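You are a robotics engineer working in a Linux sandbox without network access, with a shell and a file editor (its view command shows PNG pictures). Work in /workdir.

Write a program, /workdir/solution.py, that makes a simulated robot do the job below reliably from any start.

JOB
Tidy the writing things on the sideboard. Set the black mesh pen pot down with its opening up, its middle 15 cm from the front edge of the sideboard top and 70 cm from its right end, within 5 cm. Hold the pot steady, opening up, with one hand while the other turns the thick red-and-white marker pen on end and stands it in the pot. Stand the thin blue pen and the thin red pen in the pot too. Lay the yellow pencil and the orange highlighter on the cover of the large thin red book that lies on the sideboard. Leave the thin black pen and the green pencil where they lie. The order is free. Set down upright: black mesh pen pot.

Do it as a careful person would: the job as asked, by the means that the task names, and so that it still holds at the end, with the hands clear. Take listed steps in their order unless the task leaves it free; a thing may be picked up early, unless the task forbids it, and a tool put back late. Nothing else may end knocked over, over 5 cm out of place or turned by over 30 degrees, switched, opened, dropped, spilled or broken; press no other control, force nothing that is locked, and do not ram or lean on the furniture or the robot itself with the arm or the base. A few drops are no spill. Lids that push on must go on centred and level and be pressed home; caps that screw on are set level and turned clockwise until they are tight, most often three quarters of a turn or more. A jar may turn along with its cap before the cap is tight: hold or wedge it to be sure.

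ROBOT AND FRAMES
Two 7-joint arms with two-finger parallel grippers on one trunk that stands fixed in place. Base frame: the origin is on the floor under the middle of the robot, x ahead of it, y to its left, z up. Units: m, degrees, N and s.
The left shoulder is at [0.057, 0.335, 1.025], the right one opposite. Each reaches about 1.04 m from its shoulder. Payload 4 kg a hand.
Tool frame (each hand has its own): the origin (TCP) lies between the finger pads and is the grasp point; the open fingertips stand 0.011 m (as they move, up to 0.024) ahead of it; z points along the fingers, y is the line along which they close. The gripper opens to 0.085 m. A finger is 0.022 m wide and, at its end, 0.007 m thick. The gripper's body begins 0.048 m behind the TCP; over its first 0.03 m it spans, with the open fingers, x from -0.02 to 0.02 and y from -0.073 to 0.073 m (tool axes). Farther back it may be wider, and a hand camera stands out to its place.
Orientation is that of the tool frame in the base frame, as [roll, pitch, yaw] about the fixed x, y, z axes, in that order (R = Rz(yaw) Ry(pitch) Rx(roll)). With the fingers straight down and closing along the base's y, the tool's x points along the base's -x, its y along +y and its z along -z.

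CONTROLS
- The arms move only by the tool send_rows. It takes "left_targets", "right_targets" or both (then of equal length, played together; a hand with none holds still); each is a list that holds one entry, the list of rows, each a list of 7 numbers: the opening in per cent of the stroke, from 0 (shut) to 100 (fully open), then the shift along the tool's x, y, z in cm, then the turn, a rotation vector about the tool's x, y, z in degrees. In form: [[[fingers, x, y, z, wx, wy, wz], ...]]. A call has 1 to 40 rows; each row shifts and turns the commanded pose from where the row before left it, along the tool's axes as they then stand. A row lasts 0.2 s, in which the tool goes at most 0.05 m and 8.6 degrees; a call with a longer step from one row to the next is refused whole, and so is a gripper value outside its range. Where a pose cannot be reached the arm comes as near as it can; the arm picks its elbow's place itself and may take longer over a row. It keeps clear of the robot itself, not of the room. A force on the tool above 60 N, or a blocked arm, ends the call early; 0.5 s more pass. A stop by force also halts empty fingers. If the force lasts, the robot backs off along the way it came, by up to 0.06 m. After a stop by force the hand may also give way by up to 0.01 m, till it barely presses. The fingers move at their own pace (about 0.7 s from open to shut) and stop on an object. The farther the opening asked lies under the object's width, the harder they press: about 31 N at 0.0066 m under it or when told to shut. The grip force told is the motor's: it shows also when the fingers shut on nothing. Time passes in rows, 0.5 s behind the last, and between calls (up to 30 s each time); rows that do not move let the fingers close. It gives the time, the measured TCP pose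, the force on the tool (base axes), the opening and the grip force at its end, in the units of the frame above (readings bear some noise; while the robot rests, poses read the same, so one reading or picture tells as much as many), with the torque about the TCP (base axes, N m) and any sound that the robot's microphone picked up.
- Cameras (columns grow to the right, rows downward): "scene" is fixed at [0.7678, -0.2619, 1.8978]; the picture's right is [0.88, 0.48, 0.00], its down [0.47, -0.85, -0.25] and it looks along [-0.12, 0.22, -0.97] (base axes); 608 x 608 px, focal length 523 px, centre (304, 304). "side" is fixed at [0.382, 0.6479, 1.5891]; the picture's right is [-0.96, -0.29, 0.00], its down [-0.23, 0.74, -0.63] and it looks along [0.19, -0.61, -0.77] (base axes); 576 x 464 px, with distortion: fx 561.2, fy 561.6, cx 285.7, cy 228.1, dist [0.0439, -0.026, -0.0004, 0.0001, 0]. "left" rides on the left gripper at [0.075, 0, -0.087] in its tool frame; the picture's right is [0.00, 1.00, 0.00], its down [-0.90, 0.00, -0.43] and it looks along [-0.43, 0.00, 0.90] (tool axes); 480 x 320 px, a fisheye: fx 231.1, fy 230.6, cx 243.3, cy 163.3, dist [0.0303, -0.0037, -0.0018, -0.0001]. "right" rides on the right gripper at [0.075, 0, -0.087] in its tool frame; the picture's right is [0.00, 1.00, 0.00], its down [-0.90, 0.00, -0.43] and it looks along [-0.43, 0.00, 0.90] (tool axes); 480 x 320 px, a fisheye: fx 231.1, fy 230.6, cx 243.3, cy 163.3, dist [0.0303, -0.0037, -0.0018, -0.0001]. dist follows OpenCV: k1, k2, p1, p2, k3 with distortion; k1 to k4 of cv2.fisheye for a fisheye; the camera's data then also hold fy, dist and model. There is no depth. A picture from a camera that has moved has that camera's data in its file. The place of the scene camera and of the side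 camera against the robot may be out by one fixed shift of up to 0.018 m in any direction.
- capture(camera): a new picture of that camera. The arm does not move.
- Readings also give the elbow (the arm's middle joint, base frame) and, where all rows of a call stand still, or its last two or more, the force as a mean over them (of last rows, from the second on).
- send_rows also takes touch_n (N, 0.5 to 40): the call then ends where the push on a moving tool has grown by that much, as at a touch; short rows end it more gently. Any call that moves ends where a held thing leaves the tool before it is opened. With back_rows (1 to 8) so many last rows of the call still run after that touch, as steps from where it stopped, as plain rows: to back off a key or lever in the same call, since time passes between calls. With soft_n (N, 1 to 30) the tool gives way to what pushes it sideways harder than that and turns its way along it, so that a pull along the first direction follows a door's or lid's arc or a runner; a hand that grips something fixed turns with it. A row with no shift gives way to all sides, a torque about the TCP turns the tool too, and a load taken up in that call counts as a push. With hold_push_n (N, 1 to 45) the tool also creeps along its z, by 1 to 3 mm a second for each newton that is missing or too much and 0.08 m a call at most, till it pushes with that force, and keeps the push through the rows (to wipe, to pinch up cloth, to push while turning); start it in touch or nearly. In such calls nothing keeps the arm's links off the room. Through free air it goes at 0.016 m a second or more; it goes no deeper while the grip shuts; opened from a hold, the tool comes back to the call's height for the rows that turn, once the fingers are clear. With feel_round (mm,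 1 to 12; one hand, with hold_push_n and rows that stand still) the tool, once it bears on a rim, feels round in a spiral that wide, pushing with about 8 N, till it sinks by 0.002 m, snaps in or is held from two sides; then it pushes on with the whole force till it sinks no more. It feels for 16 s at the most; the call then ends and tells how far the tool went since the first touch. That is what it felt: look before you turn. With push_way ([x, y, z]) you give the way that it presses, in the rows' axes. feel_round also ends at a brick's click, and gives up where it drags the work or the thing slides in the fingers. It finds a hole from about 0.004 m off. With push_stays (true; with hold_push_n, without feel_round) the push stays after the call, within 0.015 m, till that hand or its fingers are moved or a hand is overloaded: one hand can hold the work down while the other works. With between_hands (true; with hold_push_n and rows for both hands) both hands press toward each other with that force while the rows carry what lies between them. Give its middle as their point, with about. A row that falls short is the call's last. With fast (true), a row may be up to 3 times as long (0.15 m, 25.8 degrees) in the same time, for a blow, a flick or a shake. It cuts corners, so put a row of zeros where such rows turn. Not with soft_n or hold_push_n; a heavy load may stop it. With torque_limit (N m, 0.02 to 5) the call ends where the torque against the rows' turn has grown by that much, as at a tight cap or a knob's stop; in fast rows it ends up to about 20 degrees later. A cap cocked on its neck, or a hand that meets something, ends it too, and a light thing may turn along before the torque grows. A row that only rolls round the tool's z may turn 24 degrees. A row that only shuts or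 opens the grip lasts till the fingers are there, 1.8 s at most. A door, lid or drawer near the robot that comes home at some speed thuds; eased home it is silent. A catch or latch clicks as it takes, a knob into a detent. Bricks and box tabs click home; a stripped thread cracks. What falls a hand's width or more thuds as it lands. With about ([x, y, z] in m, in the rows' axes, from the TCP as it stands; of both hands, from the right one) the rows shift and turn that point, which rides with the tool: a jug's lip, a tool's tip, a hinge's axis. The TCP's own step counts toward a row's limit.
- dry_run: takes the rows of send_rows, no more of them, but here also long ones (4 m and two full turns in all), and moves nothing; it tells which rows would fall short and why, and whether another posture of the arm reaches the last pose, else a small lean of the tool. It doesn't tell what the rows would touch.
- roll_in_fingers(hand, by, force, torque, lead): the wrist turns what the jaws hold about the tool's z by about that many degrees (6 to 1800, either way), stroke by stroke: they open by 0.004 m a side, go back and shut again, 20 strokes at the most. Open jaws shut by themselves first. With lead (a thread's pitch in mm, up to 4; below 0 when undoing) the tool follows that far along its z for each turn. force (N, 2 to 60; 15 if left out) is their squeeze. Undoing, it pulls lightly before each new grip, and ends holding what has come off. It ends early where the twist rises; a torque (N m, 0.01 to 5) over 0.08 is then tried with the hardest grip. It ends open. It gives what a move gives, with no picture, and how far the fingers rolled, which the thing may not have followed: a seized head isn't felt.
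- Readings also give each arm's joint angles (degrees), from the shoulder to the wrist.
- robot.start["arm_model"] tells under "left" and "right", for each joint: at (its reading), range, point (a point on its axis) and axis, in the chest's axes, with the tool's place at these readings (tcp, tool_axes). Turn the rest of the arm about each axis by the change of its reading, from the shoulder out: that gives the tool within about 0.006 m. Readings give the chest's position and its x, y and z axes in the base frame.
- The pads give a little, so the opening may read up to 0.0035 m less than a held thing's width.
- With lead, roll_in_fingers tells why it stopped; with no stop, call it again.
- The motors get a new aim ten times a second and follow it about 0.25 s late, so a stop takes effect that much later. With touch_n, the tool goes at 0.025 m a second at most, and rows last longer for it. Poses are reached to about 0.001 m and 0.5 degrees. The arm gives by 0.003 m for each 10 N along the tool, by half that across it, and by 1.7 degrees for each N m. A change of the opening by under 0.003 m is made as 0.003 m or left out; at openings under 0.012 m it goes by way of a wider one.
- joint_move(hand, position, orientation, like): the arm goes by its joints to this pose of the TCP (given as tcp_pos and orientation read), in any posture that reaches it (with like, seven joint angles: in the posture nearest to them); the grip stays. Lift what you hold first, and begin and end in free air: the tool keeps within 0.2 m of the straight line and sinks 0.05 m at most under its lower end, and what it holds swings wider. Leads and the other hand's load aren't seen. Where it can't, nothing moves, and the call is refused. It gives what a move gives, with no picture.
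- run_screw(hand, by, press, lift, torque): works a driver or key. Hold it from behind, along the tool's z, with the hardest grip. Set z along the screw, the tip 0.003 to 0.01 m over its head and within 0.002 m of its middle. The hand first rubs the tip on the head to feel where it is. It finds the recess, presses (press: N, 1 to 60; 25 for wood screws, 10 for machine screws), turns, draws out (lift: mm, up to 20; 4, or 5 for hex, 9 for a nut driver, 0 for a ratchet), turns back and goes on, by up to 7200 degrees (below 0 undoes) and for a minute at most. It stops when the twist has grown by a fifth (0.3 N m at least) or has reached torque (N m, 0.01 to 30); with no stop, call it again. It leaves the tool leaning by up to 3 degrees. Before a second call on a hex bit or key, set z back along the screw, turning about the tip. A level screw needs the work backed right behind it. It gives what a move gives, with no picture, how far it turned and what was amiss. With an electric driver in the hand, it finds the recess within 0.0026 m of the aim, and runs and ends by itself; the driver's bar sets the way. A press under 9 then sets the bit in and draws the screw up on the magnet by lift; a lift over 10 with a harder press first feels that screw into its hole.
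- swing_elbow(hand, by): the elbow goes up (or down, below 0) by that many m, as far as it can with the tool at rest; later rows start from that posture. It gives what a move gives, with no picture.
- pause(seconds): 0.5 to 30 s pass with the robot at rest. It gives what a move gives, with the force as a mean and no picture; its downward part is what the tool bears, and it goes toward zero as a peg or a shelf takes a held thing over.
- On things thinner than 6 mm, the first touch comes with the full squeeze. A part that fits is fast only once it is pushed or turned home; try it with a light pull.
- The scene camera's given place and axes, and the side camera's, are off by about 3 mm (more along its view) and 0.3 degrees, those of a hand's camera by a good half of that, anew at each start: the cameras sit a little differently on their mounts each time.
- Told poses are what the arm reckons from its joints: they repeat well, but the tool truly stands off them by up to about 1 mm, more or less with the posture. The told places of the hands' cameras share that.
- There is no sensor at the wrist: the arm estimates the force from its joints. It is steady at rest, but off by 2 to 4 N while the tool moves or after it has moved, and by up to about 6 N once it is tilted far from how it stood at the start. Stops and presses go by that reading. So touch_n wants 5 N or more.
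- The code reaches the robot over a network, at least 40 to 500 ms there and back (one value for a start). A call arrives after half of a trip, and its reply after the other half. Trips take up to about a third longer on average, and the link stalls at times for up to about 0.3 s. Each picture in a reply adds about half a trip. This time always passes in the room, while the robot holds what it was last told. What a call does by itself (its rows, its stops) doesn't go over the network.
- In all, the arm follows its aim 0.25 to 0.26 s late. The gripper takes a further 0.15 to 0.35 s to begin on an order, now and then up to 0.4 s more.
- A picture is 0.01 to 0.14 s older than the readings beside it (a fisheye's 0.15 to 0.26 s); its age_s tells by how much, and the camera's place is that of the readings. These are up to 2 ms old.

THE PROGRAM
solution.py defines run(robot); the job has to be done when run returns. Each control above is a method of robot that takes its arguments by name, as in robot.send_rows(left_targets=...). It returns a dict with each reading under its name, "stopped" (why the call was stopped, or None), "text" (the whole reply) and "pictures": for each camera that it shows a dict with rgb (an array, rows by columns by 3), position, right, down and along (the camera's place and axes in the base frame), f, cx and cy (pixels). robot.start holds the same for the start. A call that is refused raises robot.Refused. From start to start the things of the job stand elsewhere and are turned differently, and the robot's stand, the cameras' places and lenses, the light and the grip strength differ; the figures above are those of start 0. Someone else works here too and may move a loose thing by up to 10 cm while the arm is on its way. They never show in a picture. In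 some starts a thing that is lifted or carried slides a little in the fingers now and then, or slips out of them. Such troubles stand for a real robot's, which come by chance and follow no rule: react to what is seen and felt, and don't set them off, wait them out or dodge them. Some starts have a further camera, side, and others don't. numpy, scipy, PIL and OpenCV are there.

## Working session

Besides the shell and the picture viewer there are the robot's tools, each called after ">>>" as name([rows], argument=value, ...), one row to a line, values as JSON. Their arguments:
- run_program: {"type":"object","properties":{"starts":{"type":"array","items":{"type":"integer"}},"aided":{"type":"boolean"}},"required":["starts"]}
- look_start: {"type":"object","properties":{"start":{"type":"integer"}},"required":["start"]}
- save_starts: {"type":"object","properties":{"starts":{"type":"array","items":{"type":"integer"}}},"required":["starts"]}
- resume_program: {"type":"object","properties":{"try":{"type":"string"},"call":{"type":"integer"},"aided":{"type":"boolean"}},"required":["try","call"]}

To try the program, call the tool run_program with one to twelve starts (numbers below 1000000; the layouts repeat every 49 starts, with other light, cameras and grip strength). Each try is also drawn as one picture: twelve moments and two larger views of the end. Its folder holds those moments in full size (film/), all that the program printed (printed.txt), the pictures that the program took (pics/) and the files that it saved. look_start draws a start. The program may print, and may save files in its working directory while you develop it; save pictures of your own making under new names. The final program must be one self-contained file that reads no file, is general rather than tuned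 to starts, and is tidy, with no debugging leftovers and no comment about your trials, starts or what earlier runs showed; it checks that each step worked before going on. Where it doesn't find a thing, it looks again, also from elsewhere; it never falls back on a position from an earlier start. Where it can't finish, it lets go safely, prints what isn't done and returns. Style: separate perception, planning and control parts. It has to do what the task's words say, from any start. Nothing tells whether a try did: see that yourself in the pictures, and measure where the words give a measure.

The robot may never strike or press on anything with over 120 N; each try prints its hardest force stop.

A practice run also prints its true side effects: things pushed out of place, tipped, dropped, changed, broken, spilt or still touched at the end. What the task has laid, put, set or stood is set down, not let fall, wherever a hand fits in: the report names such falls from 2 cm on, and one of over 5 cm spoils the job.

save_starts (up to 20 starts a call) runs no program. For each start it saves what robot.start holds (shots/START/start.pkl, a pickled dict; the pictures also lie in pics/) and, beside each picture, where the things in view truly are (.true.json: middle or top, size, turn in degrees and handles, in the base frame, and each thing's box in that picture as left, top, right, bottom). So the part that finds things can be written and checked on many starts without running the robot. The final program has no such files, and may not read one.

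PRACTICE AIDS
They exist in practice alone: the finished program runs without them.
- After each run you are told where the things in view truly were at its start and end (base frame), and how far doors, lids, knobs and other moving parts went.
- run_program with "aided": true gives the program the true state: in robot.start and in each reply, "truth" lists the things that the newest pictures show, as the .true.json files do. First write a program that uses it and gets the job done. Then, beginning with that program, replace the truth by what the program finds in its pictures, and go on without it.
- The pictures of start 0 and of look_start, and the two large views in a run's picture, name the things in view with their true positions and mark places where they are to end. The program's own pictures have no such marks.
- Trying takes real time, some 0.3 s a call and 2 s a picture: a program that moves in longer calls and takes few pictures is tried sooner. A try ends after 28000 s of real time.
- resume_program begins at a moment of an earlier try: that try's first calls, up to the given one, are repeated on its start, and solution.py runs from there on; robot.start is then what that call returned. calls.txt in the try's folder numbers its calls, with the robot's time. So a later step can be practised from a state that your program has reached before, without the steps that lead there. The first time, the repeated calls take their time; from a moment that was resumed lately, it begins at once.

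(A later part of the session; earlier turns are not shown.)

```bash
cd /workdir; sed -n 420,850p solution.py
```

```text
            return self.tall_spheres()
        across = np.cross(UP, self.book.axis)
        centres = [self.book.centre + a * self.book.axis + b * across
                   for a in np.linspace(-0.12, 0.12, 7) for b in np.linspace(-0.09, 0.09, 5)]
        return np.vstack([self.tall_spheres(), np.column_stack([centres, np.full(len(centres), 0.04)])])

    def bare_wood(self):
        """Points on the top beside the book."""
        grid = plane_grid((self.front + 0.01, self.right), (self.back - 0.02, self.left), TOP_HEIGHT, 0.012)
        points = grid.reshape(-1, 3)
        return points if self.book is None else points[self.book.margin(points) < -0.03]

    def clearance(self, spheres, resting=None):
        """The least room around the spheres of each row, beyond the margin that each obstacle is given.

        The spheres picked by resting may come down on the top or a book, and the others close over it.
        """
        points, radii = spheres[..., :3], spheres[..., 3]
        height = points[..., 2] - TOP_HEIGHT
        support = height - 0.003
        for book in self.books:
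            support = np.minimum(support, np.maximum(-book.margin(points), points[..., 2] - book.centre[2]) - 0.003)
        if resting is not None:
            support[support >= radii] = 1.0
            support[..., resting] = 1.0
        gaps = [support, self.back - points[..., 0] - 0.006, self.left - points[..., 1] - 0.01]
        gaps += [rod.distance(points) - 0.002 for rod in (*self.lying.values(), *self.standing.values())]
        if self.pot is not None:
            beside = np.linalg.norm(points[..., :2] - self.pot[:2], axis=-1) - POT_RADIUS
            gaps.append(np.hypot(np.maximum(beside, 0), np.maximum(height - POT_HEIGHT, 0)) - 0.003)
        if len(self.plant):
            beside = cKDTree(self.plant).query(points[..., :2], distance_upper_bound=0.2)[0]
            gaps.append(np.maximum(beside - 0.015, height - PLANT_HEIGHT))
        return (np.minimum.reduce(gaps) - radii).min(-1)


# ======================================================================================
# Perception
# ======================================================================================

# Colours relative to the sideboard's wood, as log ratios: (brightness, red / green, green / blue).
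COLOURS = {
    "red": (-0.55, 0.70, -0.21),
    "blue": (-0.40, -0.45, -0.70),
    "yellow": (-0.12, -0.04, 0.62),
    "orange": (-0.21, 0.33, 0.22),
    "white": (0.28, -0.18, -0.26),
    "dark": (-1.10, -0.12, -0.20),
    "green": (-0.55, -0.50, 0.17),
}
COLOUR_WEIGHTS = np.array([0.5, 1.0, 1.0], np.float32)
UNSEEN_SCORE = 0.25
ROD_FOUND, ROD_STAYS, ROD_GONE = 0.45, 0.28, 0.12
POT_FOUND, POT_STAYS = 0.40, 0.22
STANDING_FOUND, STANDING_STAYS = 0.30, 0.15
HELD_FOUND = 0.60
CLOSE_RANGE = 0.33


class View:
    """A picture with its camera model, the part that the robot hides, and maps of the colours sought."""

    def __init__(self, picture, shift=(0.0, 0.0, 0.0)):
        self.rgb = np.asarray(picture["rgb"])
        self.position = np.asarray(picture["position"], float) + shift
        self.axes = np.array([picture["right"], picture["down"], picture["along"]], float)
        self.focal = np.array([picture["f"], picture.get("fy", picture["f"])], float)
        self.centre = np.array([picture["cx"], picture["cy"]], float) - 0.5
        self.fisheye = picture.get("model") == "fisheye"
        self.dist = picture.get("dist")
        self.log_rgb = np.log(self.rgb.astype(np.float32) + 12)
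        self.clear = np.ones(self.rgb.shape[:2], np.float32)
        if self.fisheye:
            rows, cols = np.indices(self.clear.shape)
            off_axis = np.hypot(cols - self.centre[0], rows - self.centre[1]) / self.focal[0]
            self.clear[off_axis > 1.08] = 0
        self.wood = self.tone = None
        self._maps = {}

    def project(self, points):
        local = (np.asarray(points) - self.position) @ self.axes.T
        xy, depth = local[..., :2], local[..., 2:]
        if self.fisheye:
            radius = np.linalg.norm(xy, axis=-1, keepdims=True) + 1e-9
            angle = np.arctan2(radius, depth)
            xy = xy / radius * angle * np.polyval([*self.dist[::-1], 1.0], np.minimum(angle, 1.3) ** 2)
        else:
            xy = xy / np.maximum(depth, 1e-3)
            if self.dist is not None:
                k1, k2, p1, p2, k3 = self.dist
                r2 = np.minimum((xy ** 2).sum(-1, keepdims=True), 1.5)
                tangential = np.array([p2, p1])
                xy = xy * (np.polyval([k3, k2, k1, 1.0], r2) + 2 * (xy @ tangential)[..., None]) + r2 * tangential
        return (xy * self.focal + self.centre).astype(np.float32)

    @staticmethod
    def read(layer, pixels):
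        """The layer's values at the pixels; zero outside the picture."""
        flat = pixels.reshape(-1, 2)
        padded = np.pad(flat, ((0, -len(flat) % 1024), (0, 0))).reshape(-1, 1024, 2)
        values = cv2.remap(layer, padded, None, cv2.INTER_LINEAR)
        return values.reshape(-1, *layer.shape[2:])[:len(flat)].reshape(pixels.shape[:-1] + layer.shape[2:])

    def sample(self, layer, points):
        """The layer's values where the points appear, and which of them are in sight."""
        pixels = self.project(points)
        return self.read(layer, pixels), self.read(self.clear, pixels) > 0.99

    def share_seen(self, points):
        return float(self.read(self.clear, self.project(points)).mean())

    def is_close(self, point):
        return np.linalg.norm(point - self.position) < CLOSE_RANGE

    def hiding(self, spheres):
        """This view with what lies behind the spheres marked as unseen."""
        view = copy.copy(self)
        view.clear = self.clear.copy()
        rays = spheres[:, :3] - self.position
        distances = np.linalg.norm(rays, axis=1)
        cosines = rays @ self.axes[2] / distances
        ahead = (cosines > 0.3) & (distances > 1.3 * spheres[:, 3])
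        sizes = 1.05 * self.focal[0] * spheres[ahead, 3] / distances[ahead] / np.sqrt(cosines[ahead])
        for (u, v), size in zip(self.project(spheres[ahead, :3]), sizes):
            cv2.circle(view.clear, (int(u), int(v)), int(size) + 1, 0, -1)
        return view

    def balance(self, wood_points, fallback=None):
        """Take the colour of the wood from these points, so that light and colour cast drop out."""
        nearest_first = wood_points[np.argsort(np.linalg.norm(wood_points - self.position, axis=1))]
        samples, seen = self.sample(self.log_rgb, nearest_first)
        samples = samples[seen][:500 if self.fisheye else None]
        woody = (np.abs(samples[:, 0] - samples[:, 1] - 0.25) < 0.25) & (samples[:, 1] - samples[:, 2] > 0.12)
        samples = samples[woody & (samples[:, 1] > 4.0)]
        if len(samples) >= 30:
            self.wood = np.median(samples, axis=0)
        else:
            self.wood = np.median(self.log_rgb, axis=(0, 1)) if fallback is None else fallback
        ratio = self.log_rgb - self.wood
        self.tone = np.dstack([ratio.mean(2), ratio[..., 0] - ratio[..., 1], ratio[..., 1] - ratio[..., 2]])
        self._maps = {}

    def colour_map(self, name, shade=0.0):
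        """From 0 to 1, how much each pixel has that colour, darkened by shade; mixtures with wood count in part."""
        if (name, shade) not in self._maps:
            target = (np.array(COLOURS[name]) - (shade, 0, 0)).astype(np.float32) * COLOUR_WEIGHTS
            size = float(np.linalg.norm(target))
            tone = self.tone * COLOUR_WEIGHTS
            along = tone @ (target / size)
            across = np.maximum((tone ** 2).sum(2) - along ** 2, 0)
            spread = 0.07 + 0.33 * np.maximum(along, 0)
            self._maps[name, shade] = np.clip((along / size - 0.15) / 0.7, 0, 1) * np.exp(-(across / spread ** 2) ** 2)
        return self._maps[name, shade]


def search_grid(world, z, step, around=None, reach=0.2):
    """A grid over the whole top, or over its part around a place."""
    low, high = np.array([world.front - 0.02, world.right]), np.array([world.back, world.left])
    if around is not None:
        middle = np.clip(around[:2], low, high)
        low, high = np.maximum(low, middle - reach), np.minimum(high, middle + reach)
    return plane_grid(low, high, z, step)


def disc(size):
    return cv2.getStructuringElement(cv2.MORPH_ELLIPSE, (size, size))


def peaks(layer, spacing, threshold, most):
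    """Indices of the strongest places of a layer, one at most in each block of spacing x spacing cells."""
    rows, cols = (n // spacing for n in layer.shape)
    blocks = layer[:rows * spacing, :cols * spacing].reshape(rows, spacing, cols, spacing).swapaxes(1, 2)
    blocks = blocks.reshape(rows * cols, spacing * spacing)
    order = np.argsort(-blocks.max(1))[:most]
    order = order[blocks[order].max(1) > threshold]
    inner = blocks[order].argmax(1)
    return order // cols * spacing + inner // spacing, order % cols * spacing + inner % spacing


def climb(score, trials, keep, steps, rounds=12):
    """Pattern search from the best few of the trials; gives the best parameters and their score."""
    trials = np.asarray(trials, float)
    best = trials[np.argsort(-score(trials))[:keep]]
    count, size = best.shape
    moves = np.array(sorted(itertools.product((0, -1, 1), repeat=size), key=np.count_nonzero)) * steps
    scale = np.ones(count)
    for _ in range(rounds):
        trials = best[:, None] + moves * scale[:, None, None]
        scores = score(trials.reshape(-1, size)).reshape(count, -1)
        choice = scores.argmax(1)
        best = trials[np.arange(count), choice]
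        scale[choice == 0] *= 0.5
    winner = scores.max(1).argmax()
    return best[winner], float(scores[winner].max())


def with_turns(places, turns):
    """Rows of (x, y, turn) for each place with each turn."""
    return np.column_stack([np.repeat(places[:, :2], len(turns), 0), np.tile(turns, len(places))])


def rod_score(view, kind, centres, axes, flanks=1.0, unseen=UNSEEN_SCORE):
    """How well a thing of this kind, at each of the poses given, explains the picture (1 at best)."""
    sideways = unit(np.cross(axes, centres - view.position))
    aside = np.array([-0.55, 0, 0.55, -1, 1]) * kind.radius + [0, 0, 0, -0.0045, 0.0045]
    nearer = np.array([0.83, 1, 0.83, 0, 0]) * kind.radius
    lanes = centres[:, None] + aside[:, None] * sideways[:, None] + nearer[:, None] * np.cross(axes, sideways)[:, None]
    total, weights = 0.0, 0.0
    for colour, start, end in kind.bands:
        count = max(2, int((end - start) / 0.005))
        along = start + (np.arange(count) + 0.5) / count * (end - start)
        value, seen = view.sample(view.colour_map(colour), lanes[:, None] + along[:, None, None] * axes[:, None, None])
        contrast = value[..., :3].mean(-1) - flanks * (value * seen)[..., 3:].max(-1)
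        band = np.where(seen[..., 1], contrast, unseen).mean(-1)
        total = total + (end - start) * np.log(np.maximum(band, 0) + 0.1)
        weights += end - start
    return np.exp(total / weights) - 0.1


def find_lying(view, world, name, around=None):
    """The best match for a thing that lies on the top or a book, and its score.

    Red things are not sought on the red cover, where any strip between two others would pass for one.
    """
    kind = KINDS[name]
    colour, start, end = kind.bands[0]
    is_red = any(band[0] == "red" for band in kind.bands)
    highest_ground = TOP_HEIGHT + (LOWER_BOOK_TOP if is_red else BOOK_TOP) + 0.001
    grid = search_grid(world, TOP_HEIGHT, 0.002, around)
    grid[..., 2] = world.ground(grid) + kind.radius
    layer, seen = view.sample(view.colour_map(colour), grid)
    layer = cv2.morphologyEx(cv2.GaussianBlur(layer * seen, (0, 0), 1.2), cv2.MORPH_TOPHAT, disc(15))
    seeds = grid[peaks(layer, 5, 0.15, 120 if around is None else 60)]
    if not len(seeds):
        return None, 0.0

    def poses(p):
        axes = heading(p[:, 2])
        return world.at_rest(kind, p[:, :2] - (start + end) / 2 * axes[:, :2], axes)

    def score(p):
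        centres, axes = poses(p)
        possible = world.can_bear(kind, centres, axes) & (world.ground(centres) < highest_ground)
        return rod_score(view, kind, centres, axes) * possible

    best, quality = climb(score, with_turns(seeds, np.arange(0, 360, 5.0)), 10, (0.003, 0.003, 2.5))
    centres, axes = poses(best[None])
    return Rod(name, centres[0], axes[0]), quality


def find_standing(views, pot, name):
    """The best match for a pen that stands on the pot's floor and leans on its rim, and its score."""
    kind = KINDS[name]
    free = POT_INNER_RADIUS - kind.radius
    floor = plane_grid((-free, -free), (free, free), 0, 0.006).reshape(-1, 3)
    trials = with_turns(floor[np.linalg.norm(floor, axis=1) < free], np.arange(0, 360, 10.0))

    def poses(p, way):
        inward = np.minimum(1, free / (np.linalg.norm(p[:, :2], axis=1, keepdims=True) + 1e-9))
        feet = pot + np.column_stack([p[:, :2] * inward, np.full(len(p), POT_FLOOR)])
        rising = unit(pot + free * heading(p[:, 2]) + POT_HEIGHT * UP - feet)
        return feet + kind.length / 2 * rising, way * rising

    def score(p, way):
        return np.mean([rod_score(view, kind, *poses(p, way), flanks=0.5, unseen=0.0) for view in views], axis=0)

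    matches = []
    for way in (1, -1):
        best, quality = climb(partial(score, way=way), trials, 5, (0.003, 0.003, 5.0), 8)
        centres, axes = poses(best[None], way)
        matches.append((Rod(name, centres[0], axes[0]), quality))
    return max(matches, key=lambda match: match[1])


def bands_met(kind, centres, axes, eye, rays):
    """For each band and pose of a pen in the tool's xz plane, which rays meet that band, on its side or end."""
    first, last = min(band[1] for band in kind.bands), max(band[2] for band in kind.bands)
    normals = np.cross(LEFTWARD, axes)
    height = ((eye - centres) * normals).sum(1, keepdims=True)
    depths = [(side * np.sign(height) * kind.radius - height) / (normals @ rays.T + 1e-9) for side in (1, -1)]
    near, far = (((eye - centres) * axes).sum(1, keepdims=True) + depth * (axes @ rays.T) for depth in depths)
    hit = (depths[0] > 0) & (np.minimum(near, far) < last) & (np.maximum(near, far) > first)
    along = np.clip(near, first + 0.002, last - 0.002)
    return [hit & (along > start) & (along < end) for _, start, end in kind.bands]


def find_held(view, tool, held):
    """Where a held pen now sits in the fingers, seen by that hand's camera, and how well that matches.

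    The pen can only slide and pivot in the plane between the pads, which the camera sees as one line.
    """
    kind = held.kind
    eye = tool.to_tool(view.position)
    angles = np.radians(np.arange(-66, 15, 0.4))
    rays = np.column_stack([np.sin(angles), 0 * angles, np.cos(angles)])
    aside = np.array([-2.5, -0.7, -0.35, 0, 0.35, 0.7, 2.5])[:, None, None] * kind.radius * LEFTWARD
    lanes = view.project(tool.to_base(eye * (1, 0, 1) + 0.13 * rays + aside))
    matching, evidence = [], []
    for colour, _, _ in kind.bands:
        shades = (0.0,) if colour in ("white", "dark") else (0.0, 0.5, 1.0)
        values = np.max([view.read(view.colour_map(colour, shade), lanes) for shade in shades], axis=0)
        matching.append(np.sort(values[1:-1], axis=0)[-2:].mean(0))
        gain, background = matching[-1] - 0.5, np.minimum(values[0], values[-1])
        evidence.append(np.where(gain > 0, gain * (1 - background), gain) * (0.3 if colour == "dark" else 1.0))
    across = np.cross(LEFTWARD, held.axis)
    overhang = (held.centre - PAD_CENTRE) @ held.axis
    pivot = held.centre - overhang * held.axis

    def poses(p):
        twist = np.radians(p[:, 2:])
        axes = np.cos(twist) * held.axis + np.sin(twist) * across
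        return pivot + p[:, 1:2] * across + (overhang + p[:, :1]) * axes, axes

    def score(p):
        support = sum(met @ value for met, value in zip(bands_met(kind, *poses(p), eye, rays), evidence))
        change = np.abs(p / (0.004, 0.0015, 3.0)).sum(1)
        return support - np.minimum(change, 5 + change / 5)

    trials = list(itertools.product(np.arange(-0.03, 0.031, 0.003), (-0.004, 0, 0.004), np.arange(-120, 121, 3.0)))
    centres, axes = poses(climb(score, trials, 8, (0.0015, 0.001, 1.5), 6)[0][None])
    values = np.concatenate([value[met[0]] for met, value in zip(bands_met(kind, centres, axes, eye, rays), matching)])
    return Rod(held.name, centres[0], axes[0]), float(values.sum() / max(len(values), 12))


def pot_score(view, feet):
    """How well an upright pot with the middle of its foot at each of these places explains the picture."""
    radial = heading(np.arange(0, 360, 7.5))
    darkness = np.clip(-view.tone[..., 0] - 0.25, 0, 0.9) / 0.9 * (view.tone[..., 1] < 0.3)

    def dark(points):
        value, seen = view.sample(darkness, points)
        return np.where(seen, value, UNSEEN_SCORE)

    rim = feet[:, None] + (POT_RADIUS - 0.001) * radial + (POT_HEIGHT - 0.003) * UP
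    aside = 0.0055 * unit(np.cross(np.cross(UP, radial), rim - view.position))
    rim_contrast = (dark(rim) - (dark(rim + aside) + dark(rim - aside)) / 2).mean(1)
    floor = feet[:, None] + POT_FLOOR * UP
    inside = np.mean([dark(floor + r * radial).mean(1) for r in (0.015, 0.028, 0.036)], axis=0)
    outside = dark(floor + (POT_RADIUS + 0.008) * radial).mean(1)
    return rim_contrast + 0.5 * (inside - outside)


def find_pot(view, world):
    """The middle of the upright pot's foot, and the score of that match."""
    grid = search_grid(world, TOP_HEIGHT, 0.004, world.pot)
    layer, seen = view.sample(view.colour_map("dark"), grid)
    seeds = grid[peaks(cv2.blur(layer * seen, (13, 13)), 3, 0.3, 40)]
    if world.pot is not None:
        seeds = np.vstack([seeds, world.pot])
    if not len(seeds):
        return None, 0.0
    around = plane_grid((-0.008, -0.008), (0.009, 0.009), 0, 0.004).reshape(-1, 3)
    best, quality = climb(lambda p: pot_score(view, np.column_stack([p, np.full(len(p), TOP_HEIGHT)])),
                          (seeds[:, None] + around).reshape(-1, 3)[:, :2], 5, (0.002, 0.002), 8)
    return np.array([*best, TOP_HEIGHT]), quality


def cover_match(grid, evidence, size, poses):
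    """The mean of the evidence, given on a grid, inside a cover of this size at each row of (x, y, turn)."""
    step = grid[1, 0, 0] - grid[0, 0, 0]
    cover = plane_grid(-np.array(size) / 2 + step / 2, np.array(size) / 2, 0, step).reshape(-1, 3)
    axes = heading(poses[:, 2])[:, None, :2]
    points = poses[:, None, :2] + cover[:, 1:2] * axes + cover[:, :1] * axes[..., ::-1] * (1, -1)
    return View.read(evidence, ((points - grid[0, 0, :2]) / step)[..., ::-1].astype(np.float32)).mean(1)


def find_book(view, world):
    """The red cover. Where its edges are out of sight, it is taken to lie as near to its last place as fits."""
    last = world.book
    grid = search_grid(world, TOP_HEIGHT + BOOK_TOP, 0.004, None if last is None else last.centre, 0.3)
    tone, seen = view.sample(view.tone, grid)
    red = cv2.morphologyEx(((tone[..., 1] > 0.2) & (tone[..., 2] < -0.05)).astype(np.uint8), cv2.MORPH_OPEN, disc(3))
    evidence = np.where(red > 0, 1.0, -0.7 * (tone[..., 2] > -0.14)).astype(np.float32) * seen
    match = partial(cover_match, grid, evidence, BOOK_SIZE)
    trials = with_turns(grid[peaks(cv2.blur(evidence, (45, 45)), 6, 0.1, 8)], np.arange(0, 180, 15.0))
    if last is None:
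        if not len(trials):
            return None
        best, quality = climb(match, trials, 3, (0.008, 0.008, 4.0), 16)
        return Book(np.array([*best[:2], TOP_HEIGHT + BOOK_TOP]), heading(best[2])) if quality > 0.6 else None
    known = np.array([*last.centre[:2], bearing(last.axis)])

    def score(p):
        shift, twist = np.linalg.norm(p[:, :2] - known[:2], axis=1), np.abs(wrapped(2 * (p[:, 2] - known[2]))) / 2
        return match(p) - 0.4 * shift - 0.0008 * twist

    best, _ = climb(score, np.vstack([known, trials]), 3, (0.008, 0.008, 4.0), 16)
    if match(best[None])[0] < max(0.15, match(known[None])[0] + 0.015):
        return last
    return Book(np.array([*best[:2], TOP_HEIGHT + BOOK_TOP]), heading(best[2]))


def find_lower_book_turn(view, world):
    """How far the pale book, whose corners stick out from under the red one, is turned against that."""
    grid = search_grid(world, TOP_HEIGHT + LOWER_BOOK_TOP, 0.004, world.book.centre)
    tone, seen = view.sample(view.tone, grid)
    paler_than_wood = np.clip(-tone[..., 1] / 0.07 - 1, -1, 1) * (tone[..., 1] < 0.07) * seen
    turns = np.arange(-90, 90, 1.0)
    trials = with_turns(world.book.centre[None], bearing(world.book.axis) + turns)
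    return float(turns[cover_match(grid, paler_than_wood, LOWER_BOOK_SIZE, trials).argmax()])


def find_plant(view, world):
    """Places over which leaves stand."""
    grid = search_grid(world, TOP_HEIGHT + 0.6 * PLANT_HEIGHT, 0.004)
    tone, seen = view.sample(view.tone, grid)
    leaves = ((tone[..., 1] < -0.35) & (tone[..., 2] > -0.15) & (tone[..., 0] < -0.4) & seen).astype(np.uint8)
    leaves = cv2.morphologyEx(leaves, cv2.MORPH_OPEN, disc(5))
    return grid[::5, ::5][leaves[::5, ::5] > 0][:, :2]


def find_edge(view, inside, outward, span, reach):
    """Where the wood ends, in most of the lanes that lead outward from around a point on it; or None."""
    step, gap = 0.002, 8
    lanes = np.linspace(-span, span, 121)[:, None, None] * np.cross(UP, outward)
    tone, seen = view.sample(view.tone, inside + lanes + np.arange(0, reach, step)[:, None] * outward)
    tone = cv2.GaussianBlur(tone, (5, 5), 1.0) * (0.5, 1.5, 1.0)
    for i in range(gap, tone.shape[1] - 2 * gap):
        usable = seen[:, i - gap:i + gap].all(1) & (np.linalg.norm(tone[:, i - gap], axis=1) < 0.22)
        if usable.sum() < 15:
            continue
        stretch = tone[usable, i - gap:i + gap]
        change = np.linalg.norm(stretch[:, gap:] - stretch[:, :1], axis=2)
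        if np.percentile(np.median(change, axis=1), 25) > 0.13 and np.median(change[:, 0]) > 0.13:
            profile = np.median(stretch, axis=0)
            slope = np.linalg.norm(profile[2:] - profile[:-2], axis=1)
            return inside + (i - gap + 1 + slope.argmax()) * step * outward
    return None


def camera_shift(position, seen, true):
```

```bash
cd /workdir; sed -n 850,1270p solution.py
```

```text
def camera_shift(position, seen, true):
    """The shift of a camera that moves the places where it saw things to their true places."""
    seen, true = np.array(seen), np.array(true)

    def misfit(shift):
        stretch = 1 + shift[2] / (position[2] - seen[:, 2:])
        moved = position[:2] + shift[:2] + (seen[:, :2] - position[:2]) * stretch
        return np.append((moved - true[:, :2]).ravel(), 0.1 * shift)

    return least_squares(misfit, np.zeros(3), loss="soft_l1", f_scale=0.003).x


def update_pot(world, view):
    """Bring the pot's place up to date, and tell whether the view shows it. A view from low down does not count."""
    foot, quality = find_pot(view, world)
    if foot is None or world.margin(foot) < 0.015 or unit(view.position - foot - POT_HEIGHT * UP)[2] < 0.42:
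        return False
    moved = np.inf if world.pot is None else level_distance(foot, world.pot)
    if quality >= POT_FOUND and (moved > 0.012 or view.is_close(foot)):
        world.move_pot(foot)
    return quality >= (POT_STAYS if moved < 0.008 else POT_FOUND)


def update_lying(world, view, name):
    """Bring a lying thing's place up to date, and tell whether the view shows it.

    A weak match is enough to confirm the known place; a new place takes a strong one. From close by, any dark
    gap looks like the black pen, so the hands' cameras do not move that one to a new place.
    """
    last = world.lying.get(name)
    rod, quality = find_lying(view, world, name, last.centre if last is not None and view.fisheye else None)
    if rod is not None and not world.is_taken(rod):
        seen = view.share_seen(rod.points(15))
        moved = np.inf if last is None else rod.offset_from(last)
        may_move = last is None or name != "black pen" or not view.fisheye
        if seen > 0.55 and (quality >= ROD_STAYS if moved < 0.025 else may_move and quality >= ROD_FOUND / seen):
            if moved > 0.025 or seen > 0.85 and (moved > 0.015 or view.is_close(rod.centre)):
                world.lying[name] = rod
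            return True
    if last is not None and view.share_seen(last.points(15)) > 0.85 and view.is_close(last.centre) and \
            rod_score(view, last.kind, last.centre[None], last.axis[None])[0] < ROD_GONE:
        del world.lying[name]
    return False


# ======================================================================================
# Planning
# ======================================================================================

LONGEST_STRETCH = 0.728
FAR_RESERVE, NEAR_RESERVE = 7, 2
HOVER = 0.085
CARRY_HEIGHT = 0.04
TRAVEL_HEIGHT = TOP_HEIGHT + 0.19
TRAVEL_MARGIN = 0.012
POT_CARRY_HEIGHTS = (0.014, 0.028)
POT_GRIP_HEIGHT = 0.071
POT_GRIP_SHORT = 0.004
POT_YAWS = {"left": (-60, -75, -45, -90), "right": (60, 75, 45, 90)}
POT_OFFSETS = np.array([(0, 0, 0), (0.018, 0, 0), (0, 0.018, 0), (0, -0.018, 0), (-0.018, 0, 0)])
HOME = {hand: Pose(np.array([0.34, side * 0.35, 1.10]), FINGERS_DOWN) for hand, side in zip(HANDS, (1, -1))}
HOME_POSTURE = (0.0, 0.0, 0.0, 90.0, 0.0, 90.0, 0.0)


@dataclass(frozen=True)
class Grasp:
    """A way to take a lying thing, and how that thing then sits in the tool frame."""
    cost: float
    pose: Pose
    opening: float
    held: Rod

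    @property
    def hover(self):
        return self.pose.backed(HOVER)

    @property
    def lifted(self):
        return self.pose.backed(CARRY_HEIGHT / -self.pose.axes[2, 2])


@dataclass(frozen=True)
class Insertion:
    """A way to stand a held pen in the pot: where to look from, to enter, to let go and to withdraw to."""
    view: Pose
    entry: Pose
    seated: Pose
    clear: Pose
    opening: float

    def withdrawal(self, start):
        return leg(start, self.clear, 0.012) + leg(self.clear, self.view)


@dataclass(frozen=True)
class PotMove:
    """Where to grip the pot, the path along which to carry it, and the pose at which it stands again."""
    grip: Pose
    carrying: list
    end: Pose


@dataclass(frozen=True)
class Plan:
    """The path to the first stop, what is to be done there, and the whole path with its last posture.

    An empty hand also has the opening with which it comes to the stop.
    """
    approach: list
    action: object
    path: list
    joints: np.ndarray
    opening: float = None


def pot_under(grip):
    """The middle of the foot of a pot that is gripped at this pose."""
    return np.append(grip.position[:2] + POT_GRIP_SHORT * heading(bearing(grip.axes[:, 2]))[:2], TOP_HEIGHT)


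def pot_spheres(pose, foot, contents):
    """A held pot with what stands in it, as spheres in the tool frame."""
    ring = foot + (POT_RADIUS - 0.004) * heading(np.arange(0, 360, 20.0))
    spheres = np.vstack([np.column_stack([ring + z * UP, np.full(len(ring), 0.004)]) for z in (0.004, 0.094)] +
                        [rod.spheres() for rod in contents])
    return np.column_stack([pose.to_tool(spheres[:, :3]), spheres[:, 3]])


class Planner:
    """Finds paths for one hand past the things on the sideboard and the other arm."""

    def __init__(self, arm, world, other_arm, reserve=FAR_RESERVE):
        self.arm, self.world, self.other_arm, self.reserve = arm, world, other_arm, reserve

    def among(self, world):
        return Planner(self.arm, world, self.other_arm, self.reserve)

    def room(self, spheres, resting=None):
        """The least room around the spheres of each row, to the world and to the other arm."""
        gaps = np.linalg.norm(spheres[..., None, :3] - self.other_arm[:, :3], axis=-1)
        to_arm = (gaps - spheres[..., None, 3] - self.other_arm[:, 3]).min((-1, -2)) - 0.008
        return np.minimum(self.world.clearance(spheres, resting), to_arm)

    def hand_room(self, poses, opening, load=None, landing=False):
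        """The room around the hand and its load at each pose; landing lets pads and load come down."""
        spheres = hand_spheres(opening)
        resting = list(range(PAD_SPHERES))
        if load is not None:
            resting += range(len(spheres), len(spheres) + len(load))
            spheres = np.vstack([spheres, load])
        return self.room(placed(spheres, poses), resting if landing else None)

    def trace(self, joints, path):
        """The last posture of a path that the arm can follow with its links clear, else None."""
        if max(self.arm.stretch(pose) for pose in path) > LONGEST_STRETCH + 0.003:
            return None
        postures = self.arm.follow(joints, path, self.reserve)
        if postures is None:
            return None
        room = self.room(np.array([self.arm.link_spheres(q) for q in [joints, *postures[::-2]]]))
        return postures[-1] if room[1:].min() >= min(0.005, room[0] - 0.002) else None

    def raised(self, pose, height):
        """The pose brought up to a height, and drawn in on the way if the arm is stretched far."""
        rise = max(height - pose.position[2], 0)
        inward = unit((self.arm.shoulder - pose.position) * (1, 1, 0))
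        return pose.shifted(rise * (UP + (0.45 * inward if self.arm.stretch(pose) > 0.66 else 0)))

    def route(self, joints, start, goal, opening, load=None):
        """A free path and its last posture, or None. An empty hand travels high, and a load low."""
        near = level_distance(start.position, goal.position) < 0.05
        heights = (0.0, TRAVEL_HEIGHT) if near or load is not None else (TRAVEL_HEIGHT, 0.0)
        ends = self.hand_room([start, goal], opening, load)
        margin = min(TRAVEL_MARGIN, ends[0] - 0.002, max(ends[1] - 0.002, 0))
        middle = (start.position + goal.position) / 2
        inward = unit((self.arm.shoulder - middle) * (1, 1, 0))
        aside = unit(np.cross(UP, goal.position - start.position))
        detours = (0 * UP, 0.08 * inward, 0.06 * aside, -0.06 * aside, 0.05 * UP + 0.05 * inward, 0.15 * inward)
        yaw_change = abs(wrapped(goal.yaw_and_lean()[0] - start.yaw_and_lean()[0]))
        for long_way in (False, True) if yaw_change > 60 else (False,):
            for height, detour in itertools.product(heights, detours):
                first, last = self.raised(start, height), self.raised(goal, height)
                via = (first.position + last.position) / 2 + detour
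                path = leg(start, first, 0.02) + leg(first, last, 0.035 if load is None else 0.025, via, long_way) + \
                    leg(last, goal, 0.02)
                if load is not None and not self.keeps_over_top(path, load):
                    continue
                if self.hand_room(path, opening, load).min() >= margin:
                    end = self.trace(joints, path)
                    if end is not None:
                        return path, end
        return None

    def keeps_over_top(self, path, load):
        """Whether the load is carried where it would land on the sideboard, should it slip."""
        margins = self.world.margin(placed(load, path)[..., :3].mean(1))
        return margins.min() >= min(0.05, margins[0] - 0.003, margins[-1] - 0.003)

    def grasps_in_reach(self, rod, by_the_end, current):
        """Ways to take a lying thing by its middle, or near the end that will be on top in the pot."""
        kind = rod.kind
        if by_the_end:
            holds = ((0.0, kind.length / 2 - (0.018 if kind.radius > 0.008 else 0.026)),)
            tilts = [(abs(tilt + 18) / 25, tilt) for tilt in (-35, -26, -18, -10, 0)]
        else:
            holds = [(abs(shift) * 22, shift) for shift in (0, -0.015, 0.015, -0.03, 0.03)]
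            tilts = [((tilt / 42) ** 2, tilt) for tilt in (-45, -36, -27, -18, -9, 0, 9, 18, 27, 36, 45)]
        rolls = (0, 5, -5, 10, -10, 15, -15, 20, -20) if kind.radius > 0.008 else (0, 4, -4, 8, -8)
        for flip, skew, (tilt_cost, tilt), roll in itertools.product((0, 180), (0, 15, -15, 30, -30), tilts, rolls):
            yaw = bearing(rod.axis) + flip + skew
            along = heading(yaw)
            axes = turn(along, roll) @ tool_axes(yaw, tilt)
            turning = angle_between(current.axes, axes)
            for (hold_cost, hold), (gap_cost, gap) in itertools.product(holds, ((0, 0.008), (0.5, 0.005))):
                opening = 2 * (kind.radius + gap) + 0.025 * np.tan(np.radians(abs(skew)))
                bite = kind.radius - (opening / 2 + PAD_THICKNESS) * np.sin(np.radians(abs(roll)))
                point = rod.centre + hold * rod.axis * (-1 if flip else 1)
                ahead = (fingertip_drop(axes, opening) - kind.radius) / -axes[2, 2]
                pose = Pose(point - ahead * axes[:, 2], axes)
                stretch = self.arm.stretch(pose)
                if bite < 0.0012 or stretch > LONGEST_STRETCH:
                    continue
                cost = tilt_cost + hold_cost + gap_cost + abs(skew) / 8 + 3 * (1 - bite / kind.radius) + \
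                    max(stretch - 0.69, 0) * 25 + turning / 250 + 0.3 * (turning > 4)
                held = Rod(rod.name, point - hold * along, along * (-1 if flip else 1)).to_tool(pose)
                yield Grasp(cost, pose, opening, held)

    def can_shut(self, grasp, rod):
        """Whether the pads come down beside the books, and the thing is free to swing into line between them."""
        swung = grasp.held.to_base(grasp.pose)
        if level_distance(swung.axis, rod.axis) > 0.1 and self.world.clearance(swung.spheres(), slice(None)) < 0:
            return False
        pads = np.vstack([hand_spheres(opening)[:PAD_SPHERES] for opening in (grasp.opening, 2 * rod.kind.radius)])
        return self.world.clearance(placed(pads, [grasp.pose.shifted(0.0035 * UP)])[0]) >= 0

    def grasps(self, rod, by_the_end, current):
        """The grasps that leave the other things alone, best first."""
        around = self.among(self.world.without(rod.name))
        free = []
        for grasp in sorted(self.grasps_in_reach(rod, by_the_end, current), key=lambda g: g.cost):
            if not around.can_shut(grasp, rod):
                continue
            poses = [grasp.pose.backed(back) for back in (0, 0.012, 0.03, 0.055, HOVER)]
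            room = around.hand_room(poses, grasp.opening, landing=True).min()
            if room >= 0:
                free.append(replace(grasp, cost=grasp.cost + 150 * max(0.006 - room, 0)))
            if len(free) >= 250:
                break
        return sorted(free, key=lambda g: g.cost)

    def pick(self, joints, start, opening, grasps, onward):
        """Plans to take a thing by one of the grasps and go on with it by onward(planner, joints, grasp)."""
        tried = []
        for grasp in grasps:
            if any(angle_between(grasp.pose.axes, axes) < 7 for axes in tried):
                continue
            if len(tried) >= 16:
                return
            tried.append(grasp.pose.axes)
            found = self.route(joints, start, grasp.hover, max(opening, grasp.opening))
            if found is None:
                continue
            taking = leg(grasp.hover, grasp.pose) + leg(grasp.pose, grasp.lifted)
            lifted = self.trace(found[1], taking)
            if lifted is None:
                continue
            rest = next(onward(self.among(self.world.without(grasp.held.name)), lifted, grasp), None)
            if rest is not None:
                yield Plan(found[0], grasp, found[0] + taking + rest.path, rest.joints, grasp.opening)

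    def sliding_distance(self, rod, direction):
        """How far a lying thing has to slide in a direction to come free, or None if it meets something first."""
        world = self.world.without(rod.name)
        least_room = min(world.clearance(rod.spheres()), 0) - 0.002
        least_margin = min(world.margin(rod.centre), 0.05)
        for distance in np.arange(0.01, 0.16, 0.01):
            slid = replace(rod, centre=rod.centre + distance * direction)
            if world.clearance(slid.spheres()) < least_room or world.margin(slid.centre) < least_margin:
                return None
            if distance > 0.025 and not world.is_hemmed_in(replace(slid, centre=slid.centre + 0.01 * direction)):
                return distance
        return None

    def strokes(self, rod):
        """Ways to push a lying thing by its end with shut fingers, as costs and the poses to go through.

        The fingers come down behind that end and a little to the open side, where the camera also sees best.
        """
        for flip, swerve in itertools.product((0, 180), (0, 7, -7, 14, -14)):
            along = heading(bearing(rod.axis) + flip + swerve)
            distance = self.sliding_distance(rod, along)
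            if distance is None:
                continue
            across = np.cross(UP, along)
            end = min(rod.points(2), key=lambda point: point @ along) - rod.kind.radius * UP
            for yaw, lean in itertools.product((0, 90, 180, 270), range(-45, 46, 15)):
                axes = turn(across, lean) @ tool_axes(bearing(along) + yaw, 0)
                at_end = end + (fingertip_drop(axes, 0) + 0.0015) * UP - fingertip_lead(0) * axes[:, 2] * (1, 1, 0)
                half_width = PAD_HALF_WIDTH if yaw % 180 else PAD_THICKNESS
                behind_book = self.world.ground(rod.centre + 0.05 * axes[:, 0]) > rod.centre[2]
                cost = 10 * distance + abs(swerve) / 10 + abs(lean) / 30 + behind_book
                for aside in np.linspace(0.003 - half_width, half_width - 0.003, 9):
                    stops = ((-0.04, 2 * aside), (-0.02, aside), (distance - 0.01, aside))
                    poses = [Pose(at_end + ahead * along + off * across, axes) for ahead, off in stops]
                    if max(map(self.arm.stretch, poses)) < LONGEST_STRETCH:
                        yield cost + 0.006 / (half_width - abs(aside)), poses

    def push(self, joints, start, opening, rod):
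        """Plans to push a lying thing to where there is room to take it. The fingers pass close by what hems it in."""
        around, tried = self.among(self.world.without(rod.name)), []
        for _, (first, second, last) in sorted(self.strokes(rod), key=lambda stroke: stroke[0]):
            above = first.backed(0.06)
            descent = leg(above, first, 0.015)
            stroke = leg(first, second, 0.01) + leg(second, last, 0.01)
            if any(angle_between(first.axes, axes) < 10 for axes in tried) or \
                    min(self.hand_room(descent, 0.0).min(), around.hand_room(stroke, 0.0).min()) < -0.003:
                continue
            if len(tried) >= 12:
                return
            tried.append(first.axes)
            found = self.route(joints, start, above, opening)
            rest = descent + stroke + leg(last, last.backed(HOVER), 0.02)
            end = None if found is None else self.trace(found[1], rest)
            if end is not None:
                yield Plan(found[0], descent + stroke, found[0] + rest, end, 0.0)

    def spots_on_book(self, name, spare=0.0):
        """Places on the cover, and the cost of laying a thing with given ends there; spare widens the border."""
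        book = self.world.book
        across = np.cross(UP, book.axis)
        centres = [book.centre + a * book.axis + b * across
                   for a in np.arange(-0.08, 0.081, 0.02) for b in np.arange(-0.06, 0.061, 0.015)]

        def cost(ends):
            margin, rolling_room = book.margin(ends).min(-1), book.margin(ends.mean(-2))
            tightness = 60 * np.maximum(0.035 - margin, 0) + 25 * np.maximum(0.065 - rolling_room, 0)
            return np.where(margin > 0.012 + spare, tightness, np.inf)

        return np.array(centres) + KINDS[name].radius * UP, cost

    def spots_on_top(self, name, spare=0.0):
        """The same for the bare top: places in easy reach, clear of the pot's goal."""
        world = self.world
        centres = plane_grid((world.front + 0.08, world.right + 0.1), (world.front + 0.24, world.left - 0.3),
                             TOP_HEIGHT + KINDS[name].radius, 0.03).reshape(-1, 3)
        preferred = world.pot_goal + (-0.03, 0.2 if name in THIN_PENS else -0.17, 0)

        def cost(ends):
            points = np.stack([ends[..., 0, :], ends.mean(-2), ends[..., 1, :]], -2)
            free = (world.margin(points).min(-1) > 0.02 + spare) & \
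                (np.linalg.norm((points - world.pot_goal)[..., :2], axis=-1).min(-1) > 0.12)
            if world.book is not None:
                free &= world.book.margin(points).max(-1) < -0.04
            return np.where(free, 10 * np.linalg.norm(ends.mean(-2) - preferred, axis=-1), np.inf)

        return centres, cost

    def lay(self, joints, start, held, opening, spots):
        """Plans to lay a held thing level on one of the spots."""
        centres, spot_cost = spots
        now = held.to_base(start)
        below = -UP if abs(now.axis[2]) < 0.7 else start.axes[:, 2]
        below = unit(below - (below @ now.axis) * now.axis)
        level = turn(unit(np.cross(below, -UP)), np.degrees(np.arccos(np.clip(-below[2], -1, 1)))) @ start.axes
        options = []
        for yaw in range(-180, 180, 15):
            axes = turn(UP, yaw) @ level
            lying = Rod(held.name, np.zeros(3), axes @ held.axis).spheres() + np.pad(centres, ((0, 0), (0, 1)))[:, None]
            costs = spot_cost(lying[:, (0, -1), :3])
            free = np.isfinite(costs) & (self.world.clearance(lying, slice(None)) >= 0.008)
            for centre, cost in zip(centres[free], costs[free]):
                pose = Pose(centre - axes @ held.centre, axes)
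                stretch = self.arm.stretch(pose.backed(0.02))
                if stretch < LONGEST_STRETCH - 0.002:
                    cost += abs(yaw) / 120 + max(stretch - 0.68, 0) * 25 + 3 * level_distance(now.centre, centre)
                    options.append((cost, yaw, pose))
        load, routes = held.spheres(), {}
        for _, yaw, pose in sorted(options, key=lambda option: option[0])[:600]:
            if routes.get(yaw, 0) >= 2 or self.hand_room([pose, pose.backed(0.04)], opening, load, True).min() < 0.008:
                continue
            if sum(routes.values()) >= 14:
                return
            routes[yaw] = routes.get(yaw, 0) + 1
            above = pose.shifted(0.019 * UP)
            found = self.route(joints, start, above, 2 * held.kind.radius, load)
            if found is not None:
                rest = leg(above, pose) + leg(pose, pose.backed(HOVER))
                end = self.trace(found[1], rest)
                if end is not None:
                    yield Plan(found[0], pose, found[0] + rest, end)

    def insertions(self, held, current):
        """Ways to stand a held pen in the pot past what is in it, best first.

        The pen is let go with some lean, so that it settles against the rim and leaves room for the next.
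        """
        world, kind = self.world, held.kind
        down = held.axis * np.copysign(1, (held.centre - PAD_CENTRE) @ held.axis)
        tip = held.centre + kind.length / 2 * down
        upright_tilt = np.degrees(np.arctan2(-down[0], down[2]))
        opening = 2 * kind.radius + 0.014
        floor = world.pot + POT_FLOOR * UP + np.vstack(
            [[0, 0, 0]] + [r * heading(np.arange(0, 360, 360 / n)) for r, n in ((0.009, 8), (0.017, 16), (0.023, 20))])
        natural = bearing(world.pot - self.arm.shoulder) * 1.5
        leans = (0, 6, 12) if upright_tilt > 45 else (-18, -12, -6, 0)
        options = []
        for yaw, lean, sway in itertools.product(range(-120, 121, 12), leans, (0, -8, 8)):
            axes = turn(heading(float(yaw)), sway) @ tool_axes(yaw, upright_tilt - lean)
            rising = -axes @ down
            stays_upright = held.name == "marker" and rising[2] > np.cos(np.radians(9.5))
            shaft = floor[:, None] + np.linspace(0, 0.17, 18)[:, None] * rising
            inside = shaft[..., 2] < TOP_HEIGHT + POT_HEIGHT + 0.005
            room = np.where(inside, POT_INNER_RADIUS - np.linalg.norm((shaft - world.pot)[..., :2], axis=-1), 1).min(1)
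            for other in world.standing.values():
                room = np.minimum(room, other.distance(shaft).min(1))
            room -= kind.radius
            for i in np.argsort(-room)[:4]:
                seated = Pose(floor[i] - axes @ tip, axes)
                entry = seated.shifted((POT_HEIGHT + 0.018) / rising[2] * rising)
                if room[i] > 0 and self.arm.stretch(seated) < 0.71 and self.arm.stretch(entry) < LONGEST_STRETCH:
                    cost = 300 * max(0.011 - room[i], 0) + abs(yaw - natural) / 70 + abs(sway) / 30 + \
```

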